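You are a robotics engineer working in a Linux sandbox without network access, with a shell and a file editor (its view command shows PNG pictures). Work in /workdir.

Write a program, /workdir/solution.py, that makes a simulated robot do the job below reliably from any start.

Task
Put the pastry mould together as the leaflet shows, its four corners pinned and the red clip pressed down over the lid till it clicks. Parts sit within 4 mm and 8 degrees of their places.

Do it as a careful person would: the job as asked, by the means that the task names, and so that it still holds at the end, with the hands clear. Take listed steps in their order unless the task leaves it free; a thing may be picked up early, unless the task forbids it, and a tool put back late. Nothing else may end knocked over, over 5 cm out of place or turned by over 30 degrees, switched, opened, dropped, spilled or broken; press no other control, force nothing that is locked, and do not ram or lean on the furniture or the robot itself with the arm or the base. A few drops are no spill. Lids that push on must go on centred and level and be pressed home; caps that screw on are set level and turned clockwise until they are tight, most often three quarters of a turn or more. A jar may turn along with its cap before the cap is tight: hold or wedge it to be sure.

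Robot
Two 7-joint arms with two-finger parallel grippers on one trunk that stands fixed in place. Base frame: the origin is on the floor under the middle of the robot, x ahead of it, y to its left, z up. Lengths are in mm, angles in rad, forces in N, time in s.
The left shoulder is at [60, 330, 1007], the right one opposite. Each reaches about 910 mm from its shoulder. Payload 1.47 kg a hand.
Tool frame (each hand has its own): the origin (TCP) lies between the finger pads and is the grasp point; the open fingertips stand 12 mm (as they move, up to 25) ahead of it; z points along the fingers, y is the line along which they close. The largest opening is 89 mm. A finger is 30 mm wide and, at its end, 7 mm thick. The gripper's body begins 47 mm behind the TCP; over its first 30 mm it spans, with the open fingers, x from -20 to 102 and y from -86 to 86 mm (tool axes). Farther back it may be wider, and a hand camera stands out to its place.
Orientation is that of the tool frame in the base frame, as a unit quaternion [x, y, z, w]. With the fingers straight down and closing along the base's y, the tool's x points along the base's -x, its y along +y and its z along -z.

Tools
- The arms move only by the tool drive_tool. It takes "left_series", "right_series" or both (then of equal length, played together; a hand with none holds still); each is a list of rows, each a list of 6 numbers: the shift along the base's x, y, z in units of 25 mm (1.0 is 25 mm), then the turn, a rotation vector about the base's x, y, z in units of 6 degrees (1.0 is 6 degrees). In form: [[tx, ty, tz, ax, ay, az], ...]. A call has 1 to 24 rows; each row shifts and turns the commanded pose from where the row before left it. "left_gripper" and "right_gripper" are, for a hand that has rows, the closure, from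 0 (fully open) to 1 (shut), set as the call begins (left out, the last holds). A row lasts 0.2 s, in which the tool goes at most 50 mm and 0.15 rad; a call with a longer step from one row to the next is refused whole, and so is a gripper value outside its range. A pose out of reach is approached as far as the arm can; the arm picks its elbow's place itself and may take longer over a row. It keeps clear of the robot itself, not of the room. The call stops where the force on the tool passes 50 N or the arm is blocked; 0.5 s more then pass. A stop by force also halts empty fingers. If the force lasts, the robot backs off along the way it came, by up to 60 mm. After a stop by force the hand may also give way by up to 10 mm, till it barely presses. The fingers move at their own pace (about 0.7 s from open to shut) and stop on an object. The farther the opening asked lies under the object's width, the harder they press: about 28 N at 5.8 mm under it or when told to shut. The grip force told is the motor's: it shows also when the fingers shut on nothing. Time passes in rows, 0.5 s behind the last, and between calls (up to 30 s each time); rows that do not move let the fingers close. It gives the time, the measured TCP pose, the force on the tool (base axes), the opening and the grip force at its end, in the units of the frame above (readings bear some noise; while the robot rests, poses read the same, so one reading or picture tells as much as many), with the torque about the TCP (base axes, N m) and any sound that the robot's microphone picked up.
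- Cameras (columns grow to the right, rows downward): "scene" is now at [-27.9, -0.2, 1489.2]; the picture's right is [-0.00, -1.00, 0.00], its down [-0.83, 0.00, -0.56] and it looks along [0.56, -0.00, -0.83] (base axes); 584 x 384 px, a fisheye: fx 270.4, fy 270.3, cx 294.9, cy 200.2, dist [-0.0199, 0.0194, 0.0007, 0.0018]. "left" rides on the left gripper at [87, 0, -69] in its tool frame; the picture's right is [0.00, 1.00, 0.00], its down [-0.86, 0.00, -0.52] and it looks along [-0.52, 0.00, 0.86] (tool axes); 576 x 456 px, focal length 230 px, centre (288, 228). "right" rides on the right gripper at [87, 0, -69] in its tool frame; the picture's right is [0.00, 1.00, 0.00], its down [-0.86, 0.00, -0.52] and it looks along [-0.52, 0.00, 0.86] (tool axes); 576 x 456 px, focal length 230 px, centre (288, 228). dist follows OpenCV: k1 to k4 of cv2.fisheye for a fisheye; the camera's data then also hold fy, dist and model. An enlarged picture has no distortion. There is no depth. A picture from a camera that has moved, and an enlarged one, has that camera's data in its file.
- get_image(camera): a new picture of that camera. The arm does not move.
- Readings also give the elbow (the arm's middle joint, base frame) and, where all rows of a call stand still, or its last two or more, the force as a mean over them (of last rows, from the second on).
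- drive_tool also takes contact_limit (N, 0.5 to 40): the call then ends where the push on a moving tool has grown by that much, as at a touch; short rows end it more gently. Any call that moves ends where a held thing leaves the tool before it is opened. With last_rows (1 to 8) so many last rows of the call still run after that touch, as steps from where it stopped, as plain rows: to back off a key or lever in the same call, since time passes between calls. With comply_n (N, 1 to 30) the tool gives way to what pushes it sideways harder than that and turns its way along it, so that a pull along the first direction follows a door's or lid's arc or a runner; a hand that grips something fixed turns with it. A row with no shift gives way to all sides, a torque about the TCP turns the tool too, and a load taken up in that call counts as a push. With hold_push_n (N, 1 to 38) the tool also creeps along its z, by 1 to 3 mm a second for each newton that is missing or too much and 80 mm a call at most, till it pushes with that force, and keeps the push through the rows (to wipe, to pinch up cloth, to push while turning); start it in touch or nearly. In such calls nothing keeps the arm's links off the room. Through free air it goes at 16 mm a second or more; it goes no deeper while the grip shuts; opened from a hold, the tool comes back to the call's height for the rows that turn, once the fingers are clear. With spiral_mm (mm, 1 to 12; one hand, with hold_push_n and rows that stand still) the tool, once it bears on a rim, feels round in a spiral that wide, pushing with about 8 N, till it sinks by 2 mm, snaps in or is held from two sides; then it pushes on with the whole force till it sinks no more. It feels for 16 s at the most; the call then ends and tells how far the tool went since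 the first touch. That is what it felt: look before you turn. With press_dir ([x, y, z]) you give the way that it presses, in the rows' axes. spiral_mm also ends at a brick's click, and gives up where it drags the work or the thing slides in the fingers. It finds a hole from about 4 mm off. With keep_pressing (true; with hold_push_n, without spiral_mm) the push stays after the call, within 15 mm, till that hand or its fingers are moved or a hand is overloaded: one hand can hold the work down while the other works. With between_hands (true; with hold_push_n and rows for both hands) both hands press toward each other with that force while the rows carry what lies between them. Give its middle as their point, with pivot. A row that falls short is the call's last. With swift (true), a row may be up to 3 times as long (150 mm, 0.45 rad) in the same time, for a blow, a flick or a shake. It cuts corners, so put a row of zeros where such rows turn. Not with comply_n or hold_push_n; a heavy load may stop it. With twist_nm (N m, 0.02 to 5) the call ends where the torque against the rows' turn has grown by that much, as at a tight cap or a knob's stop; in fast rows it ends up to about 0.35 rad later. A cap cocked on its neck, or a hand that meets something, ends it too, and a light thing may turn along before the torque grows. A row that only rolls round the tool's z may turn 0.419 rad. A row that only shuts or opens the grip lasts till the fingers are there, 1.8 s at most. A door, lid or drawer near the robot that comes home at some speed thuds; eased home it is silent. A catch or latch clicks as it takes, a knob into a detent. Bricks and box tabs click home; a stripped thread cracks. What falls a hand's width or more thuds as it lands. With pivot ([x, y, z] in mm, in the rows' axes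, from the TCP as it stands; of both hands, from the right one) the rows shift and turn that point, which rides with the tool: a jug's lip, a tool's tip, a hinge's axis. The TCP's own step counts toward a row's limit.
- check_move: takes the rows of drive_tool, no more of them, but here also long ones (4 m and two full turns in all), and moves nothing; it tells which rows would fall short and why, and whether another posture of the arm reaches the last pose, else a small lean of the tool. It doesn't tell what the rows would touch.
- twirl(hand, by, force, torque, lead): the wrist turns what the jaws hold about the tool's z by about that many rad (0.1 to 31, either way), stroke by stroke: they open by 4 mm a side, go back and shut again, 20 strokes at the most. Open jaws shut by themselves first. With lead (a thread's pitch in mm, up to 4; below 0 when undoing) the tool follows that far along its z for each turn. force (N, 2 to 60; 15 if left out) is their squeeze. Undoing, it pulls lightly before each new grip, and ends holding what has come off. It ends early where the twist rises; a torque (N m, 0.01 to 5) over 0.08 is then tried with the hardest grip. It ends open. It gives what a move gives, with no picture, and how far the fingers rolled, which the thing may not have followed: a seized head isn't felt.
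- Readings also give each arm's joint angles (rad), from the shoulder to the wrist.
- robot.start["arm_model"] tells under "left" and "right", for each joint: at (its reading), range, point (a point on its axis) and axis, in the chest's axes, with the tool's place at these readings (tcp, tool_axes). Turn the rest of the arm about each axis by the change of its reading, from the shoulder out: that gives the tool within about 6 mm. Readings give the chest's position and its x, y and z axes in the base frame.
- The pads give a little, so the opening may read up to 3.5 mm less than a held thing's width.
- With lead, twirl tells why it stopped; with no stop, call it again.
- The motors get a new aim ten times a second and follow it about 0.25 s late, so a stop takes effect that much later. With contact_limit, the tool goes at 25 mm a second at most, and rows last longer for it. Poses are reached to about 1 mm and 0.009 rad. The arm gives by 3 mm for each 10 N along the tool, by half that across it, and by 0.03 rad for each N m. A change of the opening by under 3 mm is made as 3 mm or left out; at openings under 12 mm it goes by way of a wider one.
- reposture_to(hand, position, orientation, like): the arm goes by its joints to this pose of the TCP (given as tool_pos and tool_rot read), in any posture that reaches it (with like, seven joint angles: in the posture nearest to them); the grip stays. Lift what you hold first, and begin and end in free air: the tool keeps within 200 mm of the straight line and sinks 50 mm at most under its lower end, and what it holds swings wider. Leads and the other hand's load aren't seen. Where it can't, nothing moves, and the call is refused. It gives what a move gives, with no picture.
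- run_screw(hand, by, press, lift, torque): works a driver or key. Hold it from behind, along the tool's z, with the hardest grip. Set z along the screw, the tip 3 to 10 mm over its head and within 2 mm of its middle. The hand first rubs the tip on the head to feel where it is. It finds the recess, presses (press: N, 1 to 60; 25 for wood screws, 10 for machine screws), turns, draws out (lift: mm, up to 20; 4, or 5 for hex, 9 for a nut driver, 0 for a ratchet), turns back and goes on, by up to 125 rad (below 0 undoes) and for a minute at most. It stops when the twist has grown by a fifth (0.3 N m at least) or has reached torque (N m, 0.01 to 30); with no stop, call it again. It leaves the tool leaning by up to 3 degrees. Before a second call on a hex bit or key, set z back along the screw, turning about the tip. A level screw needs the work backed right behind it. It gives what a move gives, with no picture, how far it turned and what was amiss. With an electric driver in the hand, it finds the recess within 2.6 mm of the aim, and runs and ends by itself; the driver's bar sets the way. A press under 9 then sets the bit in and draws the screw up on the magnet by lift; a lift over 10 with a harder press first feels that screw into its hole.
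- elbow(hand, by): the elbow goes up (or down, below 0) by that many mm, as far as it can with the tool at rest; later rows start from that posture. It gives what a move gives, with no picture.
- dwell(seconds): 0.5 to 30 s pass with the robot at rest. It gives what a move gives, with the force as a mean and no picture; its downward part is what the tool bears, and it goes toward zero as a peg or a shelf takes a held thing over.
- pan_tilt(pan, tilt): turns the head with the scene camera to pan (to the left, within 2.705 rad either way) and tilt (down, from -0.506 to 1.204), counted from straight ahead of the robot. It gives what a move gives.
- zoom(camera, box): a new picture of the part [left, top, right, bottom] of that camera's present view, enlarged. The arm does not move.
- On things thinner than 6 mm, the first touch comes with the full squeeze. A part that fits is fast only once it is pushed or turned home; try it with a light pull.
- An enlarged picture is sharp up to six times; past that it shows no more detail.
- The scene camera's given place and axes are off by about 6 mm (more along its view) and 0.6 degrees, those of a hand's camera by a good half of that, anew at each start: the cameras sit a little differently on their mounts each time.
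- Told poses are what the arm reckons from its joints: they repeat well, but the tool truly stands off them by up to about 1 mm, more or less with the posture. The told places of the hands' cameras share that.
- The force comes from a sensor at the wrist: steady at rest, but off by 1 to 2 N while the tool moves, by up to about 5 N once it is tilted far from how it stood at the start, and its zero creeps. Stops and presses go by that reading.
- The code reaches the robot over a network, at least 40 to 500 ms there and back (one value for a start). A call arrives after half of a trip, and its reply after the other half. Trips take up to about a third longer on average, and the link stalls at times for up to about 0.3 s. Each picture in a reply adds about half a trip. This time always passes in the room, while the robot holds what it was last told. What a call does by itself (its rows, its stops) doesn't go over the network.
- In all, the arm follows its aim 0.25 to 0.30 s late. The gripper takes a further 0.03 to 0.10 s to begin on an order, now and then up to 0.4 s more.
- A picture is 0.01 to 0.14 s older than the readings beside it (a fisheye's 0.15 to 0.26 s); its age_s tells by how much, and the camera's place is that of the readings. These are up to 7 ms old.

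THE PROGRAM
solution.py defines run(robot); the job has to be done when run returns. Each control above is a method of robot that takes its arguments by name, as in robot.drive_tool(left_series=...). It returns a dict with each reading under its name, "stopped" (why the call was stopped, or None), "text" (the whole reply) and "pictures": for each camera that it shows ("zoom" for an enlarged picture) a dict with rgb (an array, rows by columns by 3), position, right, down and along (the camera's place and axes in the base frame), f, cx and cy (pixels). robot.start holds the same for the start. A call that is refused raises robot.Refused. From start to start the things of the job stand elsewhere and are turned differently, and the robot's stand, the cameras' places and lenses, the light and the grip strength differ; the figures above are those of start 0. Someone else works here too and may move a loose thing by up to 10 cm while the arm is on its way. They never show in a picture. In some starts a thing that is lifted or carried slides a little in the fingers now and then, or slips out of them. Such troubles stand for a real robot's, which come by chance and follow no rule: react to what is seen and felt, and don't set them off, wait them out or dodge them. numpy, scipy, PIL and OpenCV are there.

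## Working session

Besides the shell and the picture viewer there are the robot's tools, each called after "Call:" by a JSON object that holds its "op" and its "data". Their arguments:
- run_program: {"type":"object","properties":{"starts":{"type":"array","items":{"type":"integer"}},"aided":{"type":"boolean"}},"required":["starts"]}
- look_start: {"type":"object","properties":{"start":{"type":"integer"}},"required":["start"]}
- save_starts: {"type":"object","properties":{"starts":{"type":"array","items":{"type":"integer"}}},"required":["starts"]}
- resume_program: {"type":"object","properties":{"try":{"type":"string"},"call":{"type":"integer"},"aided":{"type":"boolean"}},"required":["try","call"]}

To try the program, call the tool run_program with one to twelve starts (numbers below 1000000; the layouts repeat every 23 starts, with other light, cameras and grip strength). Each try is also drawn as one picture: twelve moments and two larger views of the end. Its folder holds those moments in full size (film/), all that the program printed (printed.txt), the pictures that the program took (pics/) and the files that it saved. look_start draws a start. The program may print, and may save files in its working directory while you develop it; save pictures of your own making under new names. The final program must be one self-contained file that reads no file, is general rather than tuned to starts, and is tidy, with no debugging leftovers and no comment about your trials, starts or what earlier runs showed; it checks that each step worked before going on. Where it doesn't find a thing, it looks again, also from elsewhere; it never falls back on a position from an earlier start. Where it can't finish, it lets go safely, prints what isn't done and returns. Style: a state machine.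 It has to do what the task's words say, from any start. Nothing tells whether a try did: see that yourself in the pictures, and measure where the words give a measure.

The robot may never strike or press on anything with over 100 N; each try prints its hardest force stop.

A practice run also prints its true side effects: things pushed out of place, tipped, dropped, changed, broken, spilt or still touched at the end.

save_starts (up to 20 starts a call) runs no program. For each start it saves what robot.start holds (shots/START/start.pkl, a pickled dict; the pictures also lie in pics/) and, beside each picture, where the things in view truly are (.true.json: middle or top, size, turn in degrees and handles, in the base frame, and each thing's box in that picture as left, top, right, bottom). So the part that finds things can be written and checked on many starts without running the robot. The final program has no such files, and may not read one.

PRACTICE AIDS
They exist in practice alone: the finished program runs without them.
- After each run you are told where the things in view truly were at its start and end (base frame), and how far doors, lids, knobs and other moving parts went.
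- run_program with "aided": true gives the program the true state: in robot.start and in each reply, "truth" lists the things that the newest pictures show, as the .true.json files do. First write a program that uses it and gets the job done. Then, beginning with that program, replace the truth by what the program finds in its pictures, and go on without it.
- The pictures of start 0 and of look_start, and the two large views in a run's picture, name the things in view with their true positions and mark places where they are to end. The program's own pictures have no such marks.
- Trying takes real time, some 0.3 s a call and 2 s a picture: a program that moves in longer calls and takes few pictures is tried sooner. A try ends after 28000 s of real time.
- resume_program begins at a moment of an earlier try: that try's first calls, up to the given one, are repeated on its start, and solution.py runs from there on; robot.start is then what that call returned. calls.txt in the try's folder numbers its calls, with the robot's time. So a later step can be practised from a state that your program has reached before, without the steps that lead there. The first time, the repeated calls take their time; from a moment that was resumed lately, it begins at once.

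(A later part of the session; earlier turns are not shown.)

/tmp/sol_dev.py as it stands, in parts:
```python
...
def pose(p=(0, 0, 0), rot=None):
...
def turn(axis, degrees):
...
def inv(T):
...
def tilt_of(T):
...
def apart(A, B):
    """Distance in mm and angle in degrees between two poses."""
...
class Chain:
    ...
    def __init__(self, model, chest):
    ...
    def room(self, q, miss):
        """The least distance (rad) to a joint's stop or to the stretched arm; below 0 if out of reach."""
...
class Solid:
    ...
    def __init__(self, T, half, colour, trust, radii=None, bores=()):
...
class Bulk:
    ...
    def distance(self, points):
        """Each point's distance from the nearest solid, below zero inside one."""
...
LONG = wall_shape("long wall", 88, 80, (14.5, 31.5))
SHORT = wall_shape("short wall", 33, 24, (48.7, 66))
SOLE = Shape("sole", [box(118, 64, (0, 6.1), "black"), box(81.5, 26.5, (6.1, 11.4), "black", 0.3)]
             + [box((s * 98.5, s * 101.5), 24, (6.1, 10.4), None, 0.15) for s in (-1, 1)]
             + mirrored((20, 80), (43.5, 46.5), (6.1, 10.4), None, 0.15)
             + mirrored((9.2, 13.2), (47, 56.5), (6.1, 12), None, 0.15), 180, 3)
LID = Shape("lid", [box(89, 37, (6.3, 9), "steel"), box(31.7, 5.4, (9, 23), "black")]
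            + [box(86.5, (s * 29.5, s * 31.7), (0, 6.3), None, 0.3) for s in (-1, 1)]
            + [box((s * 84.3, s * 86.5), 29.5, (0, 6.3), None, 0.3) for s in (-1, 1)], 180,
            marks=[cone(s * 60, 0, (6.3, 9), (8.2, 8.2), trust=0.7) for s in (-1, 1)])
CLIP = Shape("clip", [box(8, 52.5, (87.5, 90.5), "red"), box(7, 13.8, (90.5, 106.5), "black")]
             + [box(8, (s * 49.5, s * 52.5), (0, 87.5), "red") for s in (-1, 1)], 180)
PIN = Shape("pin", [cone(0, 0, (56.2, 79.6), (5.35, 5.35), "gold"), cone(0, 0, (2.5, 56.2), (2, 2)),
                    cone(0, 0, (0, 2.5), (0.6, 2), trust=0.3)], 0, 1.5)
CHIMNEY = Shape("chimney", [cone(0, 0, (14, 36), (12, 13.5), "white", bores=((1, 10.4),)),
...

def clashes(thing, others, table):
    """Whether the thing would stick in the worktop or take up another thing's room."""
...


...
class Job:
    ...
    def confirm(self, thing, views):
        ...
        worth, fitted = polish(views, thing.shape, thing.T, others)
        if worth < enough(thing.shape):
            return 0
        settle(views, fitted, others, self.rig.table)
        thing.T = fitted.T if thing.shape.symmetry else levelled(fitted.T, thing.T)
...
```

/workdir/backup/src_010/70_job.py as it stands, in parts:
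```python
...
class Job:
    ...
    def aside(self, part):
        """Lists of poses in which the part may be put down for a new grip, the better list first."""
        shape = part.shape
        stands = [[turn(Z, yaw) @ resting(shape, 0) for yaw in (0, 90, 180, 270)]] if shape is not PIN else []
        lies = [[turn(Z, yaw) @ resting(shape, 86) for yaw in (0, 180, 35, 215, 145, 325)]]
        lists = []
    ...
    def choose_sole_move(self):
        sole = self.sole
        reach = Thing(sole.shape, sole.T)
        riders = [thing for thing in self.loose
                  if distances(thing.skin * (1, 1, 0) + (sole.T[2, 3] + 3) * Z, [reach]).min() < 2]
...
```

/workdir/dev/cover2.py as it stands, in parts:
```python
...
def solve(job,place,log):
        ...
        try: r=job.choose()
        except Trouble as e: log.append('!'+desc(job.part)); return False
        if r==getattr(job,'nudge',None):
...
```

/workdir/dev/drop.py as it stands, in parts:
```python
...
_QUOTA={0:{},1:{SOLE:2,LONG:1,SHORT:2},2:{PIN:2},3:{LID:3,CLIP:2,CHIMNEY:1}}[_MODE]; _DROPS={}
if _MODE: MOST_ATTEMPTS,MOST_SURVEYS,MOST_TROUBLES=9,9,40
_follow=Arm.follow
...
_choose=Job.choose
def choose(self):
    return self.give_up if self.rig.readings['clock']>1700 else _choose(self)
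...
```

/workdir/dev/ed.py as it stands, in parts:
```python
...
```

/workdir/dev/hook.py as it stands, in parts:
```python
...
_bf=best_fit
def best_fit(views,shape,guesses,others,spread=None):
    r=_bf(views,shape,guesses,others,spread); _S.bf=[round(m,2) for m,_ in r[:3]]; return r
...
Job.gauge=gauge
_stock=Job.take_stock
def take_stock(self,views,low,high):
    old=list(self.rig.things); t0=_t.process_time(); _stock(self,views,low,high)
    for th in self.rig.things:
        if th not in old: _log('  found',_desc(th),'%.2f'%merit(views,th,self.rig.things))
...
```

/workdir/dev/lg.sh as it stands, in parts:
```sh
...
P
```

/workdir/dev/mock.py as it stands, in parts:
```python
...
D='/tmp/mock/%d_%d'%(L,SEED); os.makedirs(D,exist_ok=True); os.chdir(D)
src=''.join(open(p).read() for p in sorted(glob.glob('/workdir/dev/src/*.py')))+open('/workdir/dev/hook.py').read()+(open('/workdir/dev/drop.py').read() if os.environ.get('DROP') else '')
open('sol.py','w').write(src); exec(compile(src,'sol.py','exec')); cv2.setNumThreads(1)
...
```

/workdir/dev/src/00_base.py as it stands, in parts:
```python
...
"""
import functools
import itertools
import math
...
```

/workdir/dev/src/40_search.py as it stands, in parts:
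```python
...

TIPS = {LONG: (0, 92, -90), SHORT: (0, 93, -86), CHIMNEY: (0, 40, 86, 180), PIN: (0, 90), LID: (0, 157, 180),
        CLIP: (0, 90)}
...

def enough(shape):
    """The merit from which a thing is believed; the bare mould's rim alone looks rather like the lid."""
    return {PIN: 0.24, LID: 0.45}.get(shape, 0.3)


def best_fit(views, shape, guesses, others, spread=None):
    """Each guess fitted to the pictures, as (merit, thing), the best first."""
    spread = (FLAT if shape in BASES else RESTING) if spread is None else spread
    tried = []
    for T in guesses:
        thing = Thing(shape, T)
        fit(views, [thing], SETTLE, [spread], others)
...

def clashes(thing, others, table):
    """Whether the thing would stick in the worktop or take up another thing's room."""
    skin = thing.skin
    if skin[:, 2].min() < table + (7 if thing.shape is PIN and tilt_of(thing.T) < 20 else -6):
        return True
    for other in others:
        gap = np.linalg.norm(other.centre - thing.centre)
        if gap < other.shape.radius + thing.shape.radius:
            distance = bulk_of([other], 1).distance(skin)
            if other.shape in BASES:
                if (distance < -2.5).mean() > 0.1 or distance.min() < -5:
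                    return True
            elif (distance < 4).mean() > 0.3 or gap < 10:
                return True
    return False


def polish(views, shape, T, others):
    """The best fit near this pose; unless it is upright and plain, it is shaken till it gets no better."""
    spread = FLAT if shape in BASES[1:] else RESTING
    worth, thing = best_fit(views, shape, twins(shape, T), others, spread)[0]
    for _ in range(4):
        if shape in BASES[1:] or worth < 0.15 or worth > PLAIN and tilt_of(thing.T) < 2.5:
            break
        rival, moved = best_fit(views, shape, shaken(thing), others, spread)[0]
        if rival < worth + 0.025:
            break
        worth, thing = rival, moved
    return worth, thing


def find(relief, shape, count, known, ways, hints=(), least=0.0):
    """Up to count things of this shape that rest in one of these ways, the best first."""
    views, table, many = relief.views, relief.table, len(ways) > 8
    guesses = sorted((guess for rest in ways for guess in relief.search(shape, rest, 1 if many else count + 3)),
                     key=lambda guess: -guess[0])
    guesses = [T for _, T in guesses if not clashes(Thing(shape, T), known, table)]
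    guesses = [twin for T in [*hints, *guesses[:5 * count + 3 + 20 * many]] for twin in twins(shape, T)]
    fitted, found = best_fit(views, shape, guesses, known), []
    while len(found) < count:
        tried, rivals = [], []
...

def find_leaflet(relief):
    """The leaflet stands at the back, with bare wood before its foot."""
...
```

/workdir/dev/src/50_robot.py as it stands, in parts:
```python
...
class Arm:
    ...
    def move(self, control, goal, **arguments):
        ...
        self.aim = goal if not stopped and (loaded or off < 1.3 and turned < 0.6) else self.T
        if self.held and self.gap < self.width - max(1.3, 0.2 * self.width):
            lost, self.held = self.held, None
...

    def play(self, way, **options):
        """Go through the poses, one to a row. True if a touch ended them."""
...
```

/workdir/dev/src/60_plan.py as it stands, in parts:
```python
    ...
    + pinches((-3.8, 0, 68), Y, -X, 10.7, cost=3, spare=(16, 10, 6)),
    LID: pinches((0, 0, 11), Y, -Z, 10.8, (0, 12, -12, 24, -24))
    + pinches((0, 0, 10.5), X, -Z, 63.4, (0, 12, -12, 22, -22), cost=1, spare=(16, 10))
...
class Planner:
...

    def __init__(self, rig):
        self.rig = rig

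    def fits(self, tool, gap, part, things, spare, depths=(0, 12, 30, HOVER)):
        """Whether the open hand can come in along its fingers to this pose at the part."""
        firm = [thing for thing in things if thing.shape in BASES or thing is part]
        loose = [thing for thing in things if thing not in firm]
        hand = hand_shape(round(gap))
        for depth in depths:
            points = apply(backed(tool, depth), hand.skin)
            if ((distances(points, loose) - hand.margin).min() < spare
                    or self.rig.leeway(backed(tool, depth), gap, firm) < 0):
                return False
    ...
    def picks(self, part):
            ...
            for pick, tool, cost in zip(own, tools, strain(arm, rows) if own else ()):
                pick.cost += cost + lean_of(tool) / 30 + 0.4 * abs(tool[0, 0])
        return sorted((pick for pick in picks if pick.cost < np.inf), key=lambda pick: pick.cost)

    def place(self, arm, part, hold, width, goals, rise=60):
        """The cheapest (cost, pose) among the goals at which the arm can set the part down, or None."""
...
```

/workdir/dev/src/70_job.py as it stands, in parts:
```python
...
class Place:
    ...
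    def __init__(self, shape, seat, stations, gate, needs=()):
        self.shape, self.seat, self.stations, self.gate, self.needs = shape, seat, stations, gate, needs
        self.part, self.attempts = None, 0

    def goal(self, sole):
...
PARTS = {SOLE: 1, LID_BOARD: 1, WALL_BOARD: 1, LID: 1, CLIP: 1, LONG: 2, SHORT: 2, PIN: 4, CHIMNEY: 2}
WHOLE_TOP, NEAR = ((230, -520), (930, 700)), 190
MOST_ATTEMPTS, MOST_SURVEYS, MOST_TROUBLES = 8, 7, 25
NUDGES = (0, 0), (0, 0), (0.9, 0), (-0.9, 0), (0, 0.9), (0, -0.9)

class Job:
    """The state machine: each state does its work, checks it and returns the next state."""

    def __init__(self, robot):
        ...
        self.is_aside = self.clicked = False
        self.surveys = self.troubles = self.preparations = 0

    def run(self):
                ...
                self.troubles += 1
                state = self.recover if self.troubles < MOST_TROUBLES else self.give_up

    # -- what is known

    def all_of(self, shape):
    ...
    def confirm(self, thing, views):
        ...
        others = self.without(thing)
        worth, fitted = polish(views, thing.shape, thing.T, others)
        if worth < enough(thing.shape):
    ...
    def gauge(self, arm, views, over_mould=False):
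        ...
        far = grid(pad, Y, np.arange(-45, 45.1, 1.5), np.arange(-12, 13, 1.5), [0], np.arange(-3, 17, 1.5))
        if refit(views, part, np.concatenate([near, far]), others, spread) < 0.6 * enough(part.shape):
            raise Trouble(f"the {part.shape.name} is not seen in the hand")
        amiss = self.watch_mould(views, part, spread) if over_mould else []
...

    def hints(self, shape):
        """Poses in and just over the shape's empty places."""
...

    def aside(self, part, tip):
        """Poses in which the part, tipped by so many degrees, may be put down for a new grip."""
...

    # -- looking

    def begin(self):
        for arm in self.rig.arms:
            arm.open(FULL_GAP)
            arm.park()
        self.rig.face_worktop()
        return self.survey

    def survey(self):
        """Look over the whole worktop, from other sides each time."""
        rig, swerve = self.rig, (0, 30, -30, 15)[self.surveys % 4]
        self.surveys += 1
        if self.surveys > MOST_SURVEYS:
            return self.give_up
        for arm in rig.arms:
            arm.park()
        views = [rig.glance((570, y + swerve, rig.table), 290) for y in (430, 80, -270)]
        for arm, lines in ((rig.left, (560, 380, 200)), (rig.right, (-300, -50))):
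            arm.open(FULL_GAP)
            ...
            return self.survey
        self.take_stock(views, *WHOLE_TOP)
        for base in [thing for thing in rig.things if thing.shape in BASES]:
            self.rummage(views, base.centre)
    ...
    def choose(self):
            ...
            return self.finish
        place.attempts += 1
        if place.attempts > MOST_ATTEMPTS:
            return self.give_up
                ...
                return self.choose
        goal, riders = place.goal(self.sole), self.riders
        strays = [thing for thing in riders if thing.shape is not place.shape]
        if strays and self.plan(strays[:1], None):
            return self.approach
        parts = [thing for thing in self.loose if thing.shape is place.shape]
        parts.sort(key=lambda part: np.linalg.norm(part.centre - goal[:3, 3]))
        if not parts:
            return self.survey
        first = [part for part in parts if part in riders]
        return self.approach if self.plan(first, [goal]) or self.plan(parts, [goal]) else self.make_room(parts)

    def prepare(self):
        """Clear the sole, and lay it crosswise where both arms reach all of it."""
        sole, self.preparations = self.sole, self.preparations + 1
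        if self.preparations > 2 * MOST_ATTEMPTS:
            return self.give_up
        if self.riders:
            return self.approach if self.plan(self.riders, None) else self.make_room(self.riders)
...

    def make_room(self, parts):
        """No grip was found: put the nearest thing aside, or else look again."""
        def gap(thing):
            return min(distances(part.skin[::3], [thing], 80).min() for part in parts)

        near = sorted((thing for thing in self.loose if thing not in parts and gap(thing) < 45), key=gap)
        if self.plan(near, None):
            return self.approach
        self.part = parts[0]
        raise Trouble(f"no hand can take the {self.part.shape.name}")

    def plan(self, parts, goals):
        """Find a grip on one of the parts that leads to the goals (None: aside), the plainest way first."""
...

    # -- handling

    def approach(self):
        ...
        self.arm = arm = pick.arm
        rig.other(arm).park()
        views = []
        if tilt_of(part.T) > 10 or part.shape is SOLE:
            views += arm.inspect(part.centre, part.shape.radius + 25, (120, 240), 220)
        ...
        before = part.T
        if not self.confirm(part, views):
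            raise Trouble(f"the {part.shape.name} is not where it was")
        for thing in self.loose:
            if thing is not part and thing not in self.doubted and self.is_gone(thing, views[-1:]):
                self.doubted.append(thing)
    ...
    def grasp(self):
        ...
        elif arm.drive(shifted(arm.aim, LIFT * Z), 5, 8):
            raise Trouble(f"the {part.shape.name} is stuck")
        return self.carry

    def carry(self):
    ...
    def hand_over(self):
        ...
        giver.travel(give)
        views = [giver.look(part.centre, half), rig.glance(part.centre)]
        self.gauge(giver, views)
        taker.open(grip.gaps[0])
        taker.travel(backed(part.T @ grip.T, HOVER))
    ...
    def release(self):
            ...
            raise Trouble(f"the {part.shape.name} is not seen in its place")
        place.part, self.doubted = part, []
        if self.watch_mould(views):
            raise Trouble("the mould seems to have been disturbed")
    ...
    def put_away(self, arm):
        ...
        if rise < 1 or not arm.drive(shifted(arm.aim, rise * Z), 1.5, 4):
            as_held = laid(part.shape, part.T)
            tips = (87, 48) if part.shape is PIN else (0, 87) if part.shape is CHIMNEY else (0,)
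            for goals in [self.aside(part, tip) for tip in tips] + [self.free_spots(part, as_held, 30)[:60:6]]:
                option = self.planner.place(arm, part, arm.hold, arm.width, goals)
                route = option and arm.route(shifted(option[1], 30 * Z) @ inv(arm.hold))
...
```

```bash
cd /workdir; cat > /tmp/e.py <<'EOF'
exec(open('/workdir/dev/ed.py').read())
sub('70','''        if worth < enough(thing.shape):
            return 0
''','''        if worth < enough(thing.shape) or any(other.shape is thing.shape and same(other, fitted) for other in others):
            return 0
''')
sub('40','''def clashes(thing''','''def same(one, two):
    """Whether two things of a shape are one and the same."""
    return np.median(distances(one.skin, [two])) < 2


def clashes(thing''')
EOF
python3 /tmp/e.py; cat > dev/dist.py <<'EOF'
exec(open('/workdir/dev/bench.py').read().split("\nif __name__")[0])
import sol_dev
i,k=map(int,sys.argv[1].split('/')); real=sol_dev.enough; out=[]
for run,n in cases()[i::k]:
    job,views,truth,low,high=setup(run,n)
    if len(views)>9: continue
    job.take_stock(views,low,high); bad=judge(job,views,truth,low,high)
    if bad: print(run,n,*bad,flush=True); continue
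    for t in job.loose:
        if ((t.centre[:2]>low)&(t.centre[:2]<high)).all(): out.append((t.shape.name,1,merit(views,t,job.rig.things),run,n,desc(t)))
    relief=Relief(views,740,low,high); sol_dev.enough=lambda s:.15
    for shape in TIPS:
        if not job.missing(shape):
            for t in find(relief,shape,1,job.rig.things,rests(shape),job.hints(shape)): out.append((shape.name,0,merit(views,t,job.rig.things),run,n,desc(t)))
    sol_dev.enough=real; pickle.dump(out,open('/tmp/dist%d.pkl'%i,'wb'))
EOF
export OMP_NUM_THREADS=1; (timeout 570 python3 dev/dist.py 0/4 & timeout 570 python3 dev/dist.py 1/4; wait); python3 - <<'EOF'
import pickle,numpy as np
o=sum([pickle.load(open('/tmp/dist%d.pkl'%i,'rb')) for i in(0,1)],[])
for s in sorted({e[0] for e in o}):
    T=sorted(e[2:] for e in o if e[0]==s and e[1]); F=sorted(e[2:] for e in o if e[0]==s and not e[1])
    print(s,len(T),'true',np.percentile([t[0] for t in T],[0,5,20,50]).round(2),'false',len(F),np.percentile([t[0] for t in F] or [0],[50,80,95,100]).round(2))
    print('    ',*['%.2f %s:%d %s'%t for t in T[:2]+F[-2:]],sep=' | ')
EOF
```

```text
022_start2001 568 MISS pin(451,42,748 t93)
chimney 16 true [0.52 0.55 0.58 0.66] false 17 [0.23 0.28 0.33 0.35]
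     | 0.52 022_start1003:278 chimney(541,-258,769 t0) | 0.56 022_start2004:312 chimney(612,-57,757 t0) | 0.32 022_start1003:132 chimney(470,129,748 t91) | 0.35 022_start1003:381 chimney(400,53,749 t83)
clip 4 true [0.35 0.37 0.43 0.5 ] false 3 [0.16 0.18 0.19 0.2 ]
     | 0.35 022_start1003:278 clip(554,-329,805 t0) | 0.48 022_start2004:312 clip(556,-280,805 t0) | 0.16 022_start1002:477 clip(378,24,746 t90) | 0.20 022_start2001:398 clip(361,100,748 t90)
lid 3 true [0.67 0.67 0.68 0.7 ] false 21 [0.32 0.41 0.57 0.58]
     | 0.67 022_start2001:250 lid(748,-296,763 t0) | 0.70 022_start2004:336 lid(699,-194,763 t0) | 0.57 022_start1005:109 lid(351,68,747 t0) | 0.58 022_start1003:107 lid(352,10,747 t0)
long wall 8 true [0.55 0.55 0.58 0.68] false 15 [0.26 0.31 0.35 0.37]
     | 0.55 022_start1002:137 long(546,74,748 t91) | 0.55 022_start1003:278 long(381,-261,775 t0) | 0.35 022_start2004:336 long(347,-32,758 t103) | 0.37 022_start2004:495 long(347,-44,761 t90)
pin 29 true [0.46 0.5  0.55 0.58] false 16 [0.21 0.24 0.3  0.35]
     | 0.46 022_start1003:132 pin(615,-146,791 t0) | 0.48 022_start1002:59 pin(615,-49,791 t0) | 0.29 022_start2004:495 pin(494,-50,757 t90) | 0.35 022_start2001:398 pin(558,-86,757 t90)
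short wall 3 true [0.62 0.63 0.63 0.64] false 15 [0.28 0.59 0.71 0.8 ]
     | 0.62 022_start1002:477 short(650,137,747 t93) | 0.64 022_start1002:507 short(625,144,747 t93) | 0.67 022_start2004:571 short(355,-19,744 t88) | 0.80 022_start2004:336 short(354,-89,742 t84)
```

```bash
cd /workdir; python3 - <<'EOF'
import glob,re,numpy as np,collections
F=collections.defaultdict(list); C=collections.defaultdict(list)
for p in glob.glob('runs/0[12]*/log.txt'):
    if int(p[5:8])<18: continue
    first=True; st=''
    for l in open(p):
        if l.startswith('=='):
            st=l.split()[1]
            if st in('choose','prepare'): first=False
        m=re.match(r'  found ([a-z ]+) \[.* ([\d.]+)$',l)
        if m and first: F[m[1]].append(float(m[2]))
        m=re.match(r'  confirm ([a-z ]+) \[.*moved \S+ \S+ ([\d.]+).*True',l)
        if m and st=='approach': C[m[1]].append(float(m[2]))
for s in F: print(s,len(F[s]),np.percentile(F[s],[0,2,10,50]).round(2),'approach',len(C[s]),np.percentile(C[s] or [0],[0,2,10,50]).round(2))
EOF
cat > /tmp/e.py <<'EOF'
exec(open('/workdir/dev/ed.py').read())
cut('40','def clashes(thing','def find_leaflet','''def clashes(thing, others, table):
    """Whether the thing would stick in the worktop or take up another thing's room."""
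    skin = thing.skin
    if skin[:, 2].min() < table + (7 if thing.shape is PIN and tilt_of(thing.T) < 20 else -5):
        return True
    for other in others:
        gap = np.linalg.norm(other.centre - thing.centre)
        if gap < other.shape.radius + thing.shape.radius:
            if other.shape in BASES:
                if (bulk_of([other], 2 if other.shape is SOLE else 1).distance(skin + 3 * Z) < 0).mean() > 0.06:
                    return True
            elif (bulk_of([other], 1).distance(skin) < 4).mean() > 0.3 or gap < 10:
                return True
    return False


def credible(views, thing, others, table):
    """Whether the thing could be there, and enough of it would show to tell."""
    return (not clashes(thing, others, table)
            and agreement(views, thing, others)[1] > 0.25 * agreement(views, thing)[1])


def polish(views, shape, T, others, table):
    """The best fit near this pose; unless it is upright and plain, it is shaken till it gets no better."""
    spread = FLAT if shape in BASES[1:] else RESTING
    worth, thing = best_fit(views, shape, twins(shape, T), others, spread)[0]
    for _ in range(4):
        if shape in BASES[1:] or worth < 0.15 or worth > PLAIN and tilt_of(thing.T) < 2.5:
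            break
        better = next(((rival, moved) for rival, moved in best_fit(views, shape, shaken(thing), others, spread)
                       if rival > worth + 0.025 and credible(views, moved, others, table)), None)
        if not better:
            break
        worth, thing = better
    return worth, thing


def find(relief, shape, count, known, ways, hints=(), least=0.0):
    """Up to count things of this shape that rest in one of these ways, the best first."""
    views, table, many = relief.views, relief.table, len(ways) > 8
    guesses = sorted((guess for rest in ways for guess in relief.search(shape, rest, 1 if many else count + 3)),
                     key=lambda guess: -guess[0])
    guesses = [T for _, T in guesses if not clashes(Thing(shape, T), known, table)]
    guesses = [twin for T in [*hints, *guesses[:5 * count + 3 + 20 * many]] for twin in twins(shape, T)]
    fitted, found = best_fit(views, shape, guesses, known), []
    while len(found) < count:
        others, tried, rivals = known + found, [], []
        for worth, thing in fitted:
            if (worth > 0.15 and len(tried) < 3 + 2 * many and all(max(apart(thing.T, T)) > 8 for T in tried)
                    and not clashes(thing, others, table)):
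                tried.append(thing.T)
                worth, thing = polish(views, shape, thing.T, others, table)
                if worth > max(least, enough(shape)) and credible(views, thing, others, table):
                    rivals.append((worth, thing))
                    if worth > PLAIN + 0.1 or worth > PLAIN and tilt_of(thing.T) < 2.5:
                        break
        if not rivals:
            break
        found.append(max(rivals, key=lambda rival: rival[0])[1])
        settle(views, found[-1], others, table)
    return found


''')
sub('70',"polish(views, thing.shape, thing.T, others)","polish(views, thing.shape, thing.T, others, self.rig.table)")
EOF
python3 /tmp/e.py; cat > /tmp/ds.py <<'EOF'
import pickle,numpy as np,glob
o=sum([pickle.load(open(p,'rb')) for p in glob.glob('/tmp/dist*.pkl')],[])
for s in sorted({e[0] for e in o}):
    T=sorted(e[2:] for e in o if e[0]==s and e[1]); F=sorted(e[2:] for e in o if e[0]==s and not e[1])
    print(s,len(T),'true',np.percentile([t[0] for t in T],[0,5,20,50]).round(2),'false',len(F),np.percentile([t[0] for t in F] or [0],[50,80,95,100]).round(2))
    print('    ',*['%.2f %s:%d %s'%t for t in T[:1]+F[-2:]],sep=' | ')
EOF
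export OMP_NUM_THREADS=1; (timeout 540 python3 dev/dist.py 0/4 & timeout 540 python3 dev/dist.py 1/4; wait); python3 /tmp/ds.py
```

```text
lid 42 [0.61 0.63 0.65 0.7 ] approach 48 [0.42 0.46 0.51 0.62]
clip 42 [0.35 0.37 0.39 0.48] approach 27 [0.34 0.36 0.45 0.53]
long wall 84 [0.42 0.51 0.55 0.61] approach 105 [0.3  0.42 0.46 0.6 ]
short wall 84 [0.44 0.45 0.5  0.57] approach 117 [0.39 0.43 0.49 0.64]
pin 168 [0.36 0.4  0.43 0.49] approach 94 [0.5  0.5  0.54 0.62]
chimney 84 [0.44 0.47 0.49 0.6 ] approach 57 [0.43 0.43 0.49 0.64]
022_start2001 568 MISS pin(451,42,748 t93)
chimney 18 true [0.52 0.55 0.6  0.68] false 16 [0.18 0.28 0.33 0.34]
     | 0.52 022_start1003:278 chimney(541,-258,769 t0) | 0.32 022_start1002:249 chimney(431,43,751 t94) | 0.34 022_start1005:109 chimney(496,129,750 t92)
clip 4 true [0.35 0.37 0.43 0.5 ] false 0 [0. 0. 0. 0.]
     | 0.35 022_start1003:278 clip(554,-329,805 t0)
lid 3 true [0.67 0.67 0.68 0.7 ] false 23 [0.31 0.34 0.4  0.42]
     | 0.67 022_start2001:250 lid(748,-296,763 t0) | 0.41 022_start2001:250 lid(376,36,825 t7) | 0.42 022_start2004:312 lid(357,-39,826 t11)
long wall 8 true [0.55 0.55 0.58 0.68] false 21 [0.29 0.35 0.4  0.41]
     | 0.55 022_start1002:137 long(546,74,748 t91) | 0.40 022_start1005:109 long(526,50,762 t101) | 0.41 022_start2001:398 long(371,36,755 t90)
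pin 33 true [0.46 0.5  0.55 0.57] false 20 [0.2  0.29 0.34 0.35]
     | 0.46 022_start1003:132 pin(615,-146,791 t0) | 0.34 022_start2004:543 pin(470,-56,757 t89) | 0.35 022_start2001:398 pin(558,-86,757 t90)
short wall 3 true [0.62 0.63 0.63 0.64] false 19 [0.25 0.27 0.28 0.31]
     | 0.62 022_start1002:477 short(650,137,747 t93) | 0.28 022_start1002:137 short(520,99,774 t7) | 0.31 022_start2004:495 short(350,-14,755 t92)
```

```bash
cd /workdir; cat > /tmp/e.py <<'EOF'
exec(open('/workdir/dev/ed.py').read())
cut('40','def enough(shape):','def best_fit','''def enough(shape):
    """The merit from which a thing is still believed; the bare mould's rim alone looks rather like the lid."""
    return {PIN: 0.24, LID: 0.45}.get(shape, 0.3)


def sure(shape):
    """The merit from which a new find is believed."""
    return {CLIP: 0.3, PIN: 0.37, LONG: 0.43, LID: 0.5}.get(shape, 0.38)


''')
sub('40','''def find(relief, shape, count, known, ways, hints=(), least=0.0):
    """Up to count things of this shape that rest in one of these ways, the best first."""''','''def find(relief, shape, count, known, ways, least, hints=()):
    """Up to count things of this shape and of the least merit that rest in one of these ways."""''')
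sub('40',"if worth > max(least, enough(shape)) and","if worth > least and")
cut('70','    def take_stock(self','    def hints(self','''    def take_stock(self, views, low, high, bar=sure):
        """Bring the list of things up to date within this part of the worktop."""
        rig, relief = self.rig, Relief(views, self.rig.table, low, high)
        on_sole, doubtful = [inv(self.sole.T) @ part.T for part in self.seated], []
        for shape in PARTS:
            for thing in self.all_of(shape):
                inside = ((thing.centre[:2] > low) & (thing.centre[:2] < high)).all()
                if not inside or thing in self.seated or agreement(views, thing, rig.things)[1] < 40:
                    continue
                if self.confirm(thing, views) > (bar if shape in TIPS else enough)(shape):
                    continue
                if shape is SOLE and self.places:
                    self.follow_sole(find(relief, SOLE, 1, self.all_of(LEAFLET), rests(SOLE), bar(SOLE)), on_sole)
                else:
                    rig.things.remove(thing)
                    doubtful.append(thing)
            if shape is SOLE and self.places:
                self.unseat(self.watch_mould(views))
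        for shape in filter(self.missing, PARTS):
            hints = [thing.T for thing in doubtful if thing.shape is shape] + self.hints(shape)
            rig.things += find(relief, shape, self.missing(shape), rig.things, rests(shape), bar(shape), hints)
        rig.things += [thing for thing in doubtful if thing.shape in BASES[1:] and self.missing(thing.shape)]
        self.reseat()

    def rummage(self, views, point):
        """Search round the point for missing parts that lean on something or lie on top of it."""
        rig, shapes = self.rig, list(filter(self.missing, TIPS))
        relief = shapes and Relief(views, rig.table, point[:2] - NEAR, point[:2] + NEAR)
        for shape in shapes:
            rig.things += find(relief, shape, self.missing(shape), rig.things, leanings(shape), sure(shape) + 0.03)
        self.reseat()

''')
sub('70','''        self.take_stock(views, *WHOLE_TOP)
''','''        self.take_stock(views, *WHOLE_TOP, sure if self.surveys < 3 else enough)
''')
sub('70','''        if not self.confirm(part, views):
            raise Trouble(f"the {part.shape.name} is not where it was")
''','''        if not self.confirm(part, views):
            rig.things.remove(part)
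            raise Trouble(f"the {part.shape.name} is not where it was")
''')
sub('70',"        place.part, self.doubted = part, []\n","        place.part, self.doubted, self.surveys = part, [], 1\n")
sub('/workdir/dev/dist.py',"rests(shape),job.hints(shape))","rests(shape),.15,job.hints(shape))")
sub('/workdir/dev/hook.py',"def take_stock(self,views,low,high):\n    old=list(self.rig.things); t0=_t.process_time(); _stock(self,views,low,high)\n","def take_stock(self,views,low,high,*a):\n    old=list(self.rig.things); t0=_t.process_time(); _stock(self,views,low,high,*a)\n    if len(views)<9: _rum(self,views,(np.r_[low,0]+np.r_[high,1520])/2)\n")
sub('/workdir/dev/hook.py',"_stock=Job.take_stock\n","""_rum=Job.rummage
def rummage(self,views,point):
    if len(views)<9: return
    old=list(self.rig.things); _rum(self,views,point)
    for th in self.rig.things:
        if th not in old: _log('  ** rummaged',_desc(th),'%.2f'%merit(views,th,self.rig.things))
Job.rummage=rummage
_stock=Job.take_stock
""")
# in-hand measurement: a part held by a shallow grip may also sag about the fingertips
sub('70','''        if refit(views, part, np.concatenate([near, far]), others, spread) < 0.6 * enough(part.shape):
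''','''        sag = grid(pad @ pose((0, 0, 6)), X, np.arange(-36, 36.1, 1.5), np.arange(-4, 5), [0], np.arange(-2, 4))
        moves = np.concatenate([near, far] if over_mould else [near, far, sag])
        if refit(views, part, moves, others, spread) < (0.6 if over_mould else 0.9) * enough(part.shape):
''')
sub('70','''        views = [giver.look(part.centre, half), rig.glance(part.centre)]
        self.gauge(giver, views)
''','''        views, before = [giver.look(part.centre, half), rig.glance(part.centre)], giver.hold
        self.gauge(giver, views)
        if apart(before, giver.hold)[1] > 6:
            self.attempt()
            return self.carry
''')
cut('70','''        place.attempts += 1
        if place.attempts > MOST_ATTEMPTS:''','''        goal, riders =''','''        self.attempt()
        for later in self.places:
            if later.part and not all(need.part for need in later.needs):
                later.part = None
''')
cut('70','''        sole, self.preparations = self.sole''','''        if self.riders:''','''        sole = self.sole
        self.attempt()
''')
sub('70','''    def choose(self):''','''    def attempt(self):
        self.attempts[self.place] += 1
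        if self.attempts[self.place] > MOST_ATTEMPTS:
            raise Impasse

    def choose(self):''')
sub('70',"        self.part, self.attempts = None, 0\n","        self.part = None\n")
sub('70',"self.surveys = self.troubles = self.preparations = 0","self.surveys = self.troubles = 0\n        self.attempts = collections.Counter()")
sub('00',"import functools\n","import collections\nimport functools\n")
sub('70',"MOST_ATTEMPTS, MOST_SURVEYS, MOST_TROUBLES = 8, 7, 25","MOST_ATTEMPTS, MOST_SURVEYS, MOST_TROUBLES = 14, 5, 30")
sub('70','''        if self.surveys > MOST_SURVEYS:
            return self.give_up
''','''        if self.surveys > MOST_SURVEYS:
            raise Impasse
''')
sub('70','''class Job:
''','''class Impasse(Exception):
    """Trying again has not helped."""


class Job:
''')
sub('70','''                state = self.recover if self.troubles < MOST_TROUBLES else self.give_up
''','''                state = self.recover if self.troubles < MOST_TROUBLES else self.give_up
            except Impasse:
                state = self.give_up
''')
sub('/workdir/dev/drop.py',"MOST_ATTEMPTS,MOST_SURVEYS,MOST_TROUBLES=9,9,40","MOST_TROUBLES=40")
sub('/workdir/dev/cover2.py',"except Trouble as e:","except (Trouble,Impasse) as e:")
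EOF
python3 /tmp/e.py; cat > /tmp/v.py <<'EOF'
exec(open('/workdir/dev/det.py').read().split("if __name__")[0]); exec(open('/workdir/dev/rv.py').read())
for run,n in (('023_start47',125),('023_start1003',519)):
    r=Run(run); ns=[f[1] for f in r.fits if f[0]=='gauge' and abs(f[1]-n)<6]; vs,ths=r.at(ns[0],'gauge'); w=max([t for t in ths if t.shape in(LONG,SHORT)],key=lambda t:t.centre[2])
    job=Job(Fake(0)); job.rig.things=ths; arm=job.rig.left; T=vs[0].hands[0].T
    job.rig.readings.update({'left_tool_pos':T[:3,3],'left_tool_rot':Rotation.from_matrix(T[:3,:3]).as_quat(),'left_finger_gap':2.8}); arm.held=w; b=w.T; m0=merit(vs,w,ths); t0=time.time()
    job.gauge(arm,vs); print(run,ns,m0,merit(vs,w,ths),apart(b,w.T),time.time()-t0)
EOF
python3 /tmp/v.py; bash dev/lg.sh 023_start1003 516 530 | cut -c1-130
```

```text
023_start47 [125, 128] 0.24772431110931786 0.6764540482719571 (1.9928831031035164, 21.878504816140243) 0.7701683044433594
023_start1003 [519, 523] 0.49725644524552237 0.4997736437666619 (0.17110983078655786, 0.15766923019424076) 0.7137506008148193
 #516 961s l n24 [574.0 22.9 858.4] F [0.6 0.2 -1.2] gap 65.9
 #517 962s l n1 [572.8 21.2 848.7] F [0.7 0.2 -0.9] gap 65.9
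 posture off 0.01
 gauge #519 d [-0.2 -0.5 -0.4] [-0. -1.9 0.1] m 0.50 
 #520 965s r n2 [249.9 -640.4 1050.1] F [-1.0 0.6 1.4] gap 24.8
 #521 970s repos r n0 [603.6 -65.3 922.2] F [-1.3 1.9 1.7] gap 24.8 STOP stopped (left hand): the held thing left the tool; the co
 #522 971s r n1 [603.3 -66.9 922.3] F [-1.3 1.8 1.6] gap 24.8
 gauge #523 d [ 0.1 -0.1 0.1] [-0. -0. 0.1] m 0.19 
 #524 973s r n1 [598.6 -54.0 908.0] F [-1.5 1.6 1.4] gap 24.8
 #525 976s r n9 L5.0} [588.5 -24.3 875.7] F [-1.1 1.9 1.6] gap 24.8
 #526 978s r n4 L5.0} [587.8 -20.8 870.9] F [-1.2 2.0 1.7] gap 24.8
 #527 979s r n2 [588.0 -20.9 871.1] F [-1.2 2.1 1.6] gap 0.0
 #528 980s r n2 [588.0 -20.9 871.1] F [-1.2 2.1 1.7] gap 10.9
!! TROUBLE the right hand did not close rightly on the short wall
== recover #528 short wall
 #529 981s r n2 [588.0 -20.9 871.1] F [-1.3 2.0 1.7] gap 14.1
 #530 983s r n6 [603.9 -66.1 922.6] F [-1.2 2.0 1.7] gap 14.1
== put_away #530 short wall
```

```bash
cd /workdir; grep -h "STOP" runs/02[23]*/log.txt | sed 's/.*STOP//' | sort | uniq -c | sort -rn | head -5; bash dev/lg.sh 023_start3004 574 586 | grep -E "watch|gone|lost|found|confirm|==" | cut -c1-150
cat > /tmp/e.py <<'EOF'
exec(open('/workdir/dev/ed.py').read())
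cut('50','''        if self.held and self.gap < self.width''','    def play(self','''        for arm in self.rig.arms:
            arm.check_hold()
        touched = "as much as was asked" in (stopped or "")
        if stopped and not touched and (self.held or "left the tool" not in stopped):
            raise Trouble(f"the {self.side} arm was stopped: {stopped}")
        return touched

    def check_hold(self):
        """Fingers that have closed further have lost their part, which then lies nobody knows where."""
        if self.held and self.gap < self.width - max(1.3, 0.2 * self.width):
            lost, self.held = self.held, None
            if self.rig.other(self).held is not lost:
                self.rig.things.remove(lost)
            raise Trouble(f"the {lost.shape.name} slipped out of the {self.side} hand")

''')
sub('60','''    def __init__(self, rig):
        self.rig = rig
''','''    def __init__(self, rig):
        self.rig = rig
        self.failed = []

    def covers(self, part):
        """The things that lifting the part would take along."""
        if not part.shape.symmetry and tilt_of(part.T) < 10:
            return []
        lifted = (part.skin + np.arange(4, LIFT, 2.5)[:, None, None] * Z).reshape(-1, 3)
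        return [thing for thing in self.rig.things if thing is not part and thing.shape in TIPS
                and (distances(lifted, [thing], 1) < -0.8).sum() > 3]
''')
sub('60','''                pick.cost += cost + lean_of(tool) / 30 + 0.4 * abs(tool[0, 0])
''','''                pick.cost += cost + lean_of(tool) / 30 + 0.4 * abs(tool[0, 0])
                pick.cost += 3 * sum(np.linalg.norm(tool[:3, 2:] * (60, 1) - T[:3, 2:] * (60, 1)) < 10
                                     for T in self.failed)
''')
sub('70','''        rig.other(arm).park()
        views = []
''','''        self.planner.failed.append(pick.tool(part))
        rig.other(arm).park()
        views = []
''')
sub('70','''            raise Trouble(f"the {part.shape.name} is stuck")
''','''            raise Trouble(f"the {part.shape.name} is stuck")
        self.planner.failed.pop()
''')
cut('60','    LID: pinches(','    CHIMNEY:','''    LID: pinches((0, 0, 11), Y, -Z, 10.8, (0, 12, -12, 24, -24), (0, 12, -12))
    + [grip for x in (-20, 20) for grip in pinches((x, 0, 12), Y, -Z, 10.8, (0, 2 * x), cost=2)]
    + pinches((0, 0, 10.5), X, -Z, 63.4, (0, 12, -12, 22, -22), cost=1, spare=(16, 10))
    + [grip for x in (0, 30, -30, 60, -60) for grip in
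       pinches((x, 0, 5.3), Y, Z, 63.6, (0, 15, -15, 30, -30), (0, 8, -8), 4 + abs(x) / 20, spare=(14, 9))
       + pinches((x, 0, 4), Y, -Z, 74, (0, 15, -15, 30, -30), cost=5 + abs(x) / 20, spare=(14, 9))]
    + [grip for side in (-1, 1) for x in (0, 45, -45) for grip in
       pinches((x, side * 30.6, 5), Y, Z, 2.2, skews=(0, 12, -12), cost=7 + abs(x) / 20, spare=(12, 8))
       + pinches((x, side * 22, 4.5), Z, -side * Y, 9, (0, 20, -20), cost=5 + abs(x) / 20)]
    + [grip for end in (-1, 1) for grip in pinches((end * 72, 0, 4.5), Z, -end * X, 9, (0, 20, -20), cost=8)],
    CLIP: pinches((0, 0, 92), Y, -Z, 27.6, (0, 12, -12))
    + pinches((0, 0, 92), X, -Z, 14, (0, 12, -12), cost=2)
    + [grip for end in (-1, 1) for grip in
       pinches((4, end * 51, 35), Y, X, 3, (0, 20, -20), cost=4)
       + pinches((0, end * 51, 25), Y, Z, 3, (0, 20, -20, 40, -40), cost=4)
       + pinches((0, end * 51, 25), X, Z, 16, (0, 20, -20, 40, -40), cost=4)
       + pinches((0, end * 38, 45), X, -end * Y, 16, (0, 20, -20, 40, -40), cost=4)],
''')
cut('70','''        goal, riders = place.goal(self.sole), self.riders''','    def prepare(self)','''        goal, riders = place.goal(self.sole), self.riders
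        strays = [thing for thing in riders if thing.shape is not place.shape]
        if self.plan(strays, None):
            return self.approach
        parts = [thing for thing in self.loose if thing.shape is place.shape]
        parts.sort(key=lambda part: np.linalg.norm(part.centre - goal[:3, 3]))
        if not parts:
            return self.survey
        first = [part for part in parts if part in riders]
        return self.approach if self.plan(first, [goal]) or self.plan(parts, [goal]) else self.make_room(parts)

''')
cut('70','    def make_room(self','        self.part = parts[0]','''    def make_room(self, parts):
        """No grip was found: put aside what lies on the parts or nearest to them, or else look again."""
        def gap(thing):
            return min(distances(part.skin[::3], [thing], 80).min() for part in parts if part is not thing)

        near = sorted((thing for thing in self.loose if [thing] != parts and gap(thing) < 45), key=gap)
        if self.plan([thing for thing in near if thing not in parts], None) or self.plan(parts, goals, True):
            return self.approach
''')
sub('70','''        near = sorted((thing for thing in self.loose if [thing] != parts and gap(thing) < 45), key=gap)
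        if self.plan([thing for thing in near if thing not in parts], None) or self.plan(parts, goals, True):
''','''        near = sorted((thing for thing in self.loose if thing not in parts and gap(thing) < 45), key=gap)
        if self.plan(near, None) or self.plan(parts, None, covered=True):
''')
sub('70'," for part in parts if part is not thing)"," for part in parts)")
cut('70','    def plan(self, parts','    # -- handling','''    def plan(self, parts, goals, covered=False):
        """Find a grip on one of the parts that leads to the goals (None: aside), the plainest way first."""
        planner = self.planner

        def direct(pick):
            option = planner.place(pick.arm, self.part, inv(pick.grip.T), pick.grip.width, self.goals)
            return option and option[0]

        def passed(pick):
            return planner.meeting(pick.arm, self.part, inv(pick.grip.T), pick.grip.width, self.goals) and 0.0

        parts = [part for part in parts if covered or not planner.covers(part)]
        for stage, onward, self.part in itertools.product(range(3), (direct, passed), parts):
            self.is_aside = stage > 0
            self.goals = self.aside(self.part, stage) if self.is_aside else goals
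            self.pick = self.goals and planner.pick(self.part, onward)
            if self.pick:
                return True
        return False

''')
cut('70','    def aside(self','    # -- looking','''    def aside(self, part, choice):
        """Poses in which the part may be put down for a new grip: upright as first choice, lying as second."""
        shape = part.shape
        tips = ((), (90,) if shape is PIN else (0,), (90,) if shape is PIN else TIPS[shape][1:])[choice] if shape in TIPS else ()
        return [T for tip in tips for yaw in range(0, 360 if tip else shape.symmetry or 45, 45)
                for T in self.free_spots(part, turn(Z, yaw) @ resting(shape, tip), 40)[:50:25]]

''')
sub('70','''        shape = part.shape
        tips = ((), (90,) if shape is PIN else (0,), (90,) if shape is PIN else TIPS[shape][1:])[choice] if shape in TIPS else ()
        return [T for tip in tips for yaw''','''        shape = part.shape
        return [T for tip in ASIDE[shape][choice] for yaw''')
sub('70',"self.aside(self.part, stage) if","self.aside(self.part, stage - 1) if")
sub('70','''WHOLE_TOP, NEAR =''','''ASIDE = {SOLE: ((), ()), LONG: ((0,), (92, -90)), SHORT: ((0,), (93, -86)), PIN: ((90,), ()), LID: ((0,), (180,)),
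         CLIP: ((0,), (90,)), CHIMNEY: ((0, 180), (86,))}
WHOLE_TOP, NEAR =''')
sub('70','''            as_held = laid(part.shape, part.T)
            tips = (87, 48) if part.shape is PIN else (0, 87) if part.shape is CHIMNEY else (0,)
            for goals in [self.aside(part, tip) for tip in tips] + [self.free_spots(part, as_held, 30)[:60:6]]:
''','''            as_held = self.free_spots(part, laid(part.shape, part.T), 30)[:60:6]
            for goals in (self.aside(part, 0), self.aside(part, 1), as_held):
''')
EOF
python3 /tmp/e.py; export OMP_NUM_THREADS=1; (timeout 570 python3 dev/cover2.py 60 CLIP PIN > /tmp/c1.out 2>&1 & timeout 570 python3 dev/cover2.py 60 LID SHORT > /tmp/c2.out 2>&1; wait); cat /tmp/c1.out /tmp/c2.out | cut -c1-200
```

```text
      4  stopped (left hand): the held thing left the tool; the commanded pose is now the measured one | heard: thud
      2  stopped in row 5 (left hand): the held thing left the tool; the commanded pose is now the measured one
      2  stopped in row 2 (left hand): the held thing left the tool; the commanded pose is now the measured one | heard: thud
      1  stopped in row 9 (left hand): the held thing left the tool; the commanded pose is now the measured one
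      1  stopped in row 7 (left hand): the held thing left the tool; the commanded pose is now the measured one
== recover #575 chimney
== seek #576 chimney
 confirm sole [381.4 40. 746.1] yaw -89.7 tilt 0.0 moved 0.8 0.1 0.35 True
 watch short wall [377.6 133. 782.1] yaw -0.9 tilt 0.1 [-0.6 0. 0.1] [-3.4 0.4 0. ] 1.164178812099886 m 0.65 AMISS
 confirm lid board [ 610.4 -244.1 762.1] yaw -89.8 tilt 0.0 moved 0.5 0.1 0.45 0.33 True
 confirm pin [ 615.7 -236.6 791.9] yaw -0.0 tilt 0.0 moved 0.2 0.0 0.64 True
 confirm pin [ 615.8 -281.4 791.9] yaw -0.0 tilt 0.0 moved 0.2 0.0 0.61 True
 confirm pin [ 612.5 -191. 791.9] yaw -0.0 tilt 0.0 moved 0.4 0.0 0.57 True
 confirm pin [ 615.4 -147.8 791.9] yaw -0.0 tilt 0.0 moved 0.2 0.0 0.55 True
 confirm chimney [ 542.6 -257.3 770.2] yaw -0.0 tilt 0.0 moved 0.2 0.0 0.72 True
 found chimney [ 544. -179.4 764.4] yaw -147.3 tilt 86.0 0.58
== choose #586 chimney
== choose #586 chimney
== choose #586 chimney
== approach #586 lid
== CLIP 60/60 steps 1.0 1.3s tilts [0, 0, 8, 11, 33, 73, 84, 85, 89, 89, 90, 90, 90, 90, 90, 93, 96, 105, 142, 169]
PIN 10 !pin(360,-20,756 t89)
PIN 29 clip(557,-229,805 t0)aside w27 !pin(605,-149,756 t89)
PIN 55 off the table
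== PIN 57/60 steps 1.1 1.5s tilts [23, 89, 89, 89, 89, 89, 89, 89, 89, 89, 89, 89, 89, 89, 89, 89, 89, 89, 89, 95]
LID 11 !lid(743,-36,779 t35)
LID 40 clip(608,-332,805 t0)aside w27 !lid(712,-211,777 t32)
LID 46 chimney(720,-155,758 t0)aside w26 clip(604,-380,805 t0)aside w27 chimney(650,-157,758 t0)aside w26 !lid(713,-289,777 t32)
== LID 57/60 steps 1.0 1.6s tilts [0, 0, 0, 0, 0, 0, 0, 0, 0, 0, 3, 5, 6, 9, 13, 18, 25, 32, 39, 88]
SHORT 51 short(353,-166,753 t91)aside+pass w66 !long(1546,-70,746 t94)
== SHORT 59/60 steps 1.1 2.2s tilts [37, 81, 82, 83, 83, 83, 83, 83, 83, 83, 83, 83, 90, 93, 94, 94, 94, 94, 95, 104]
```

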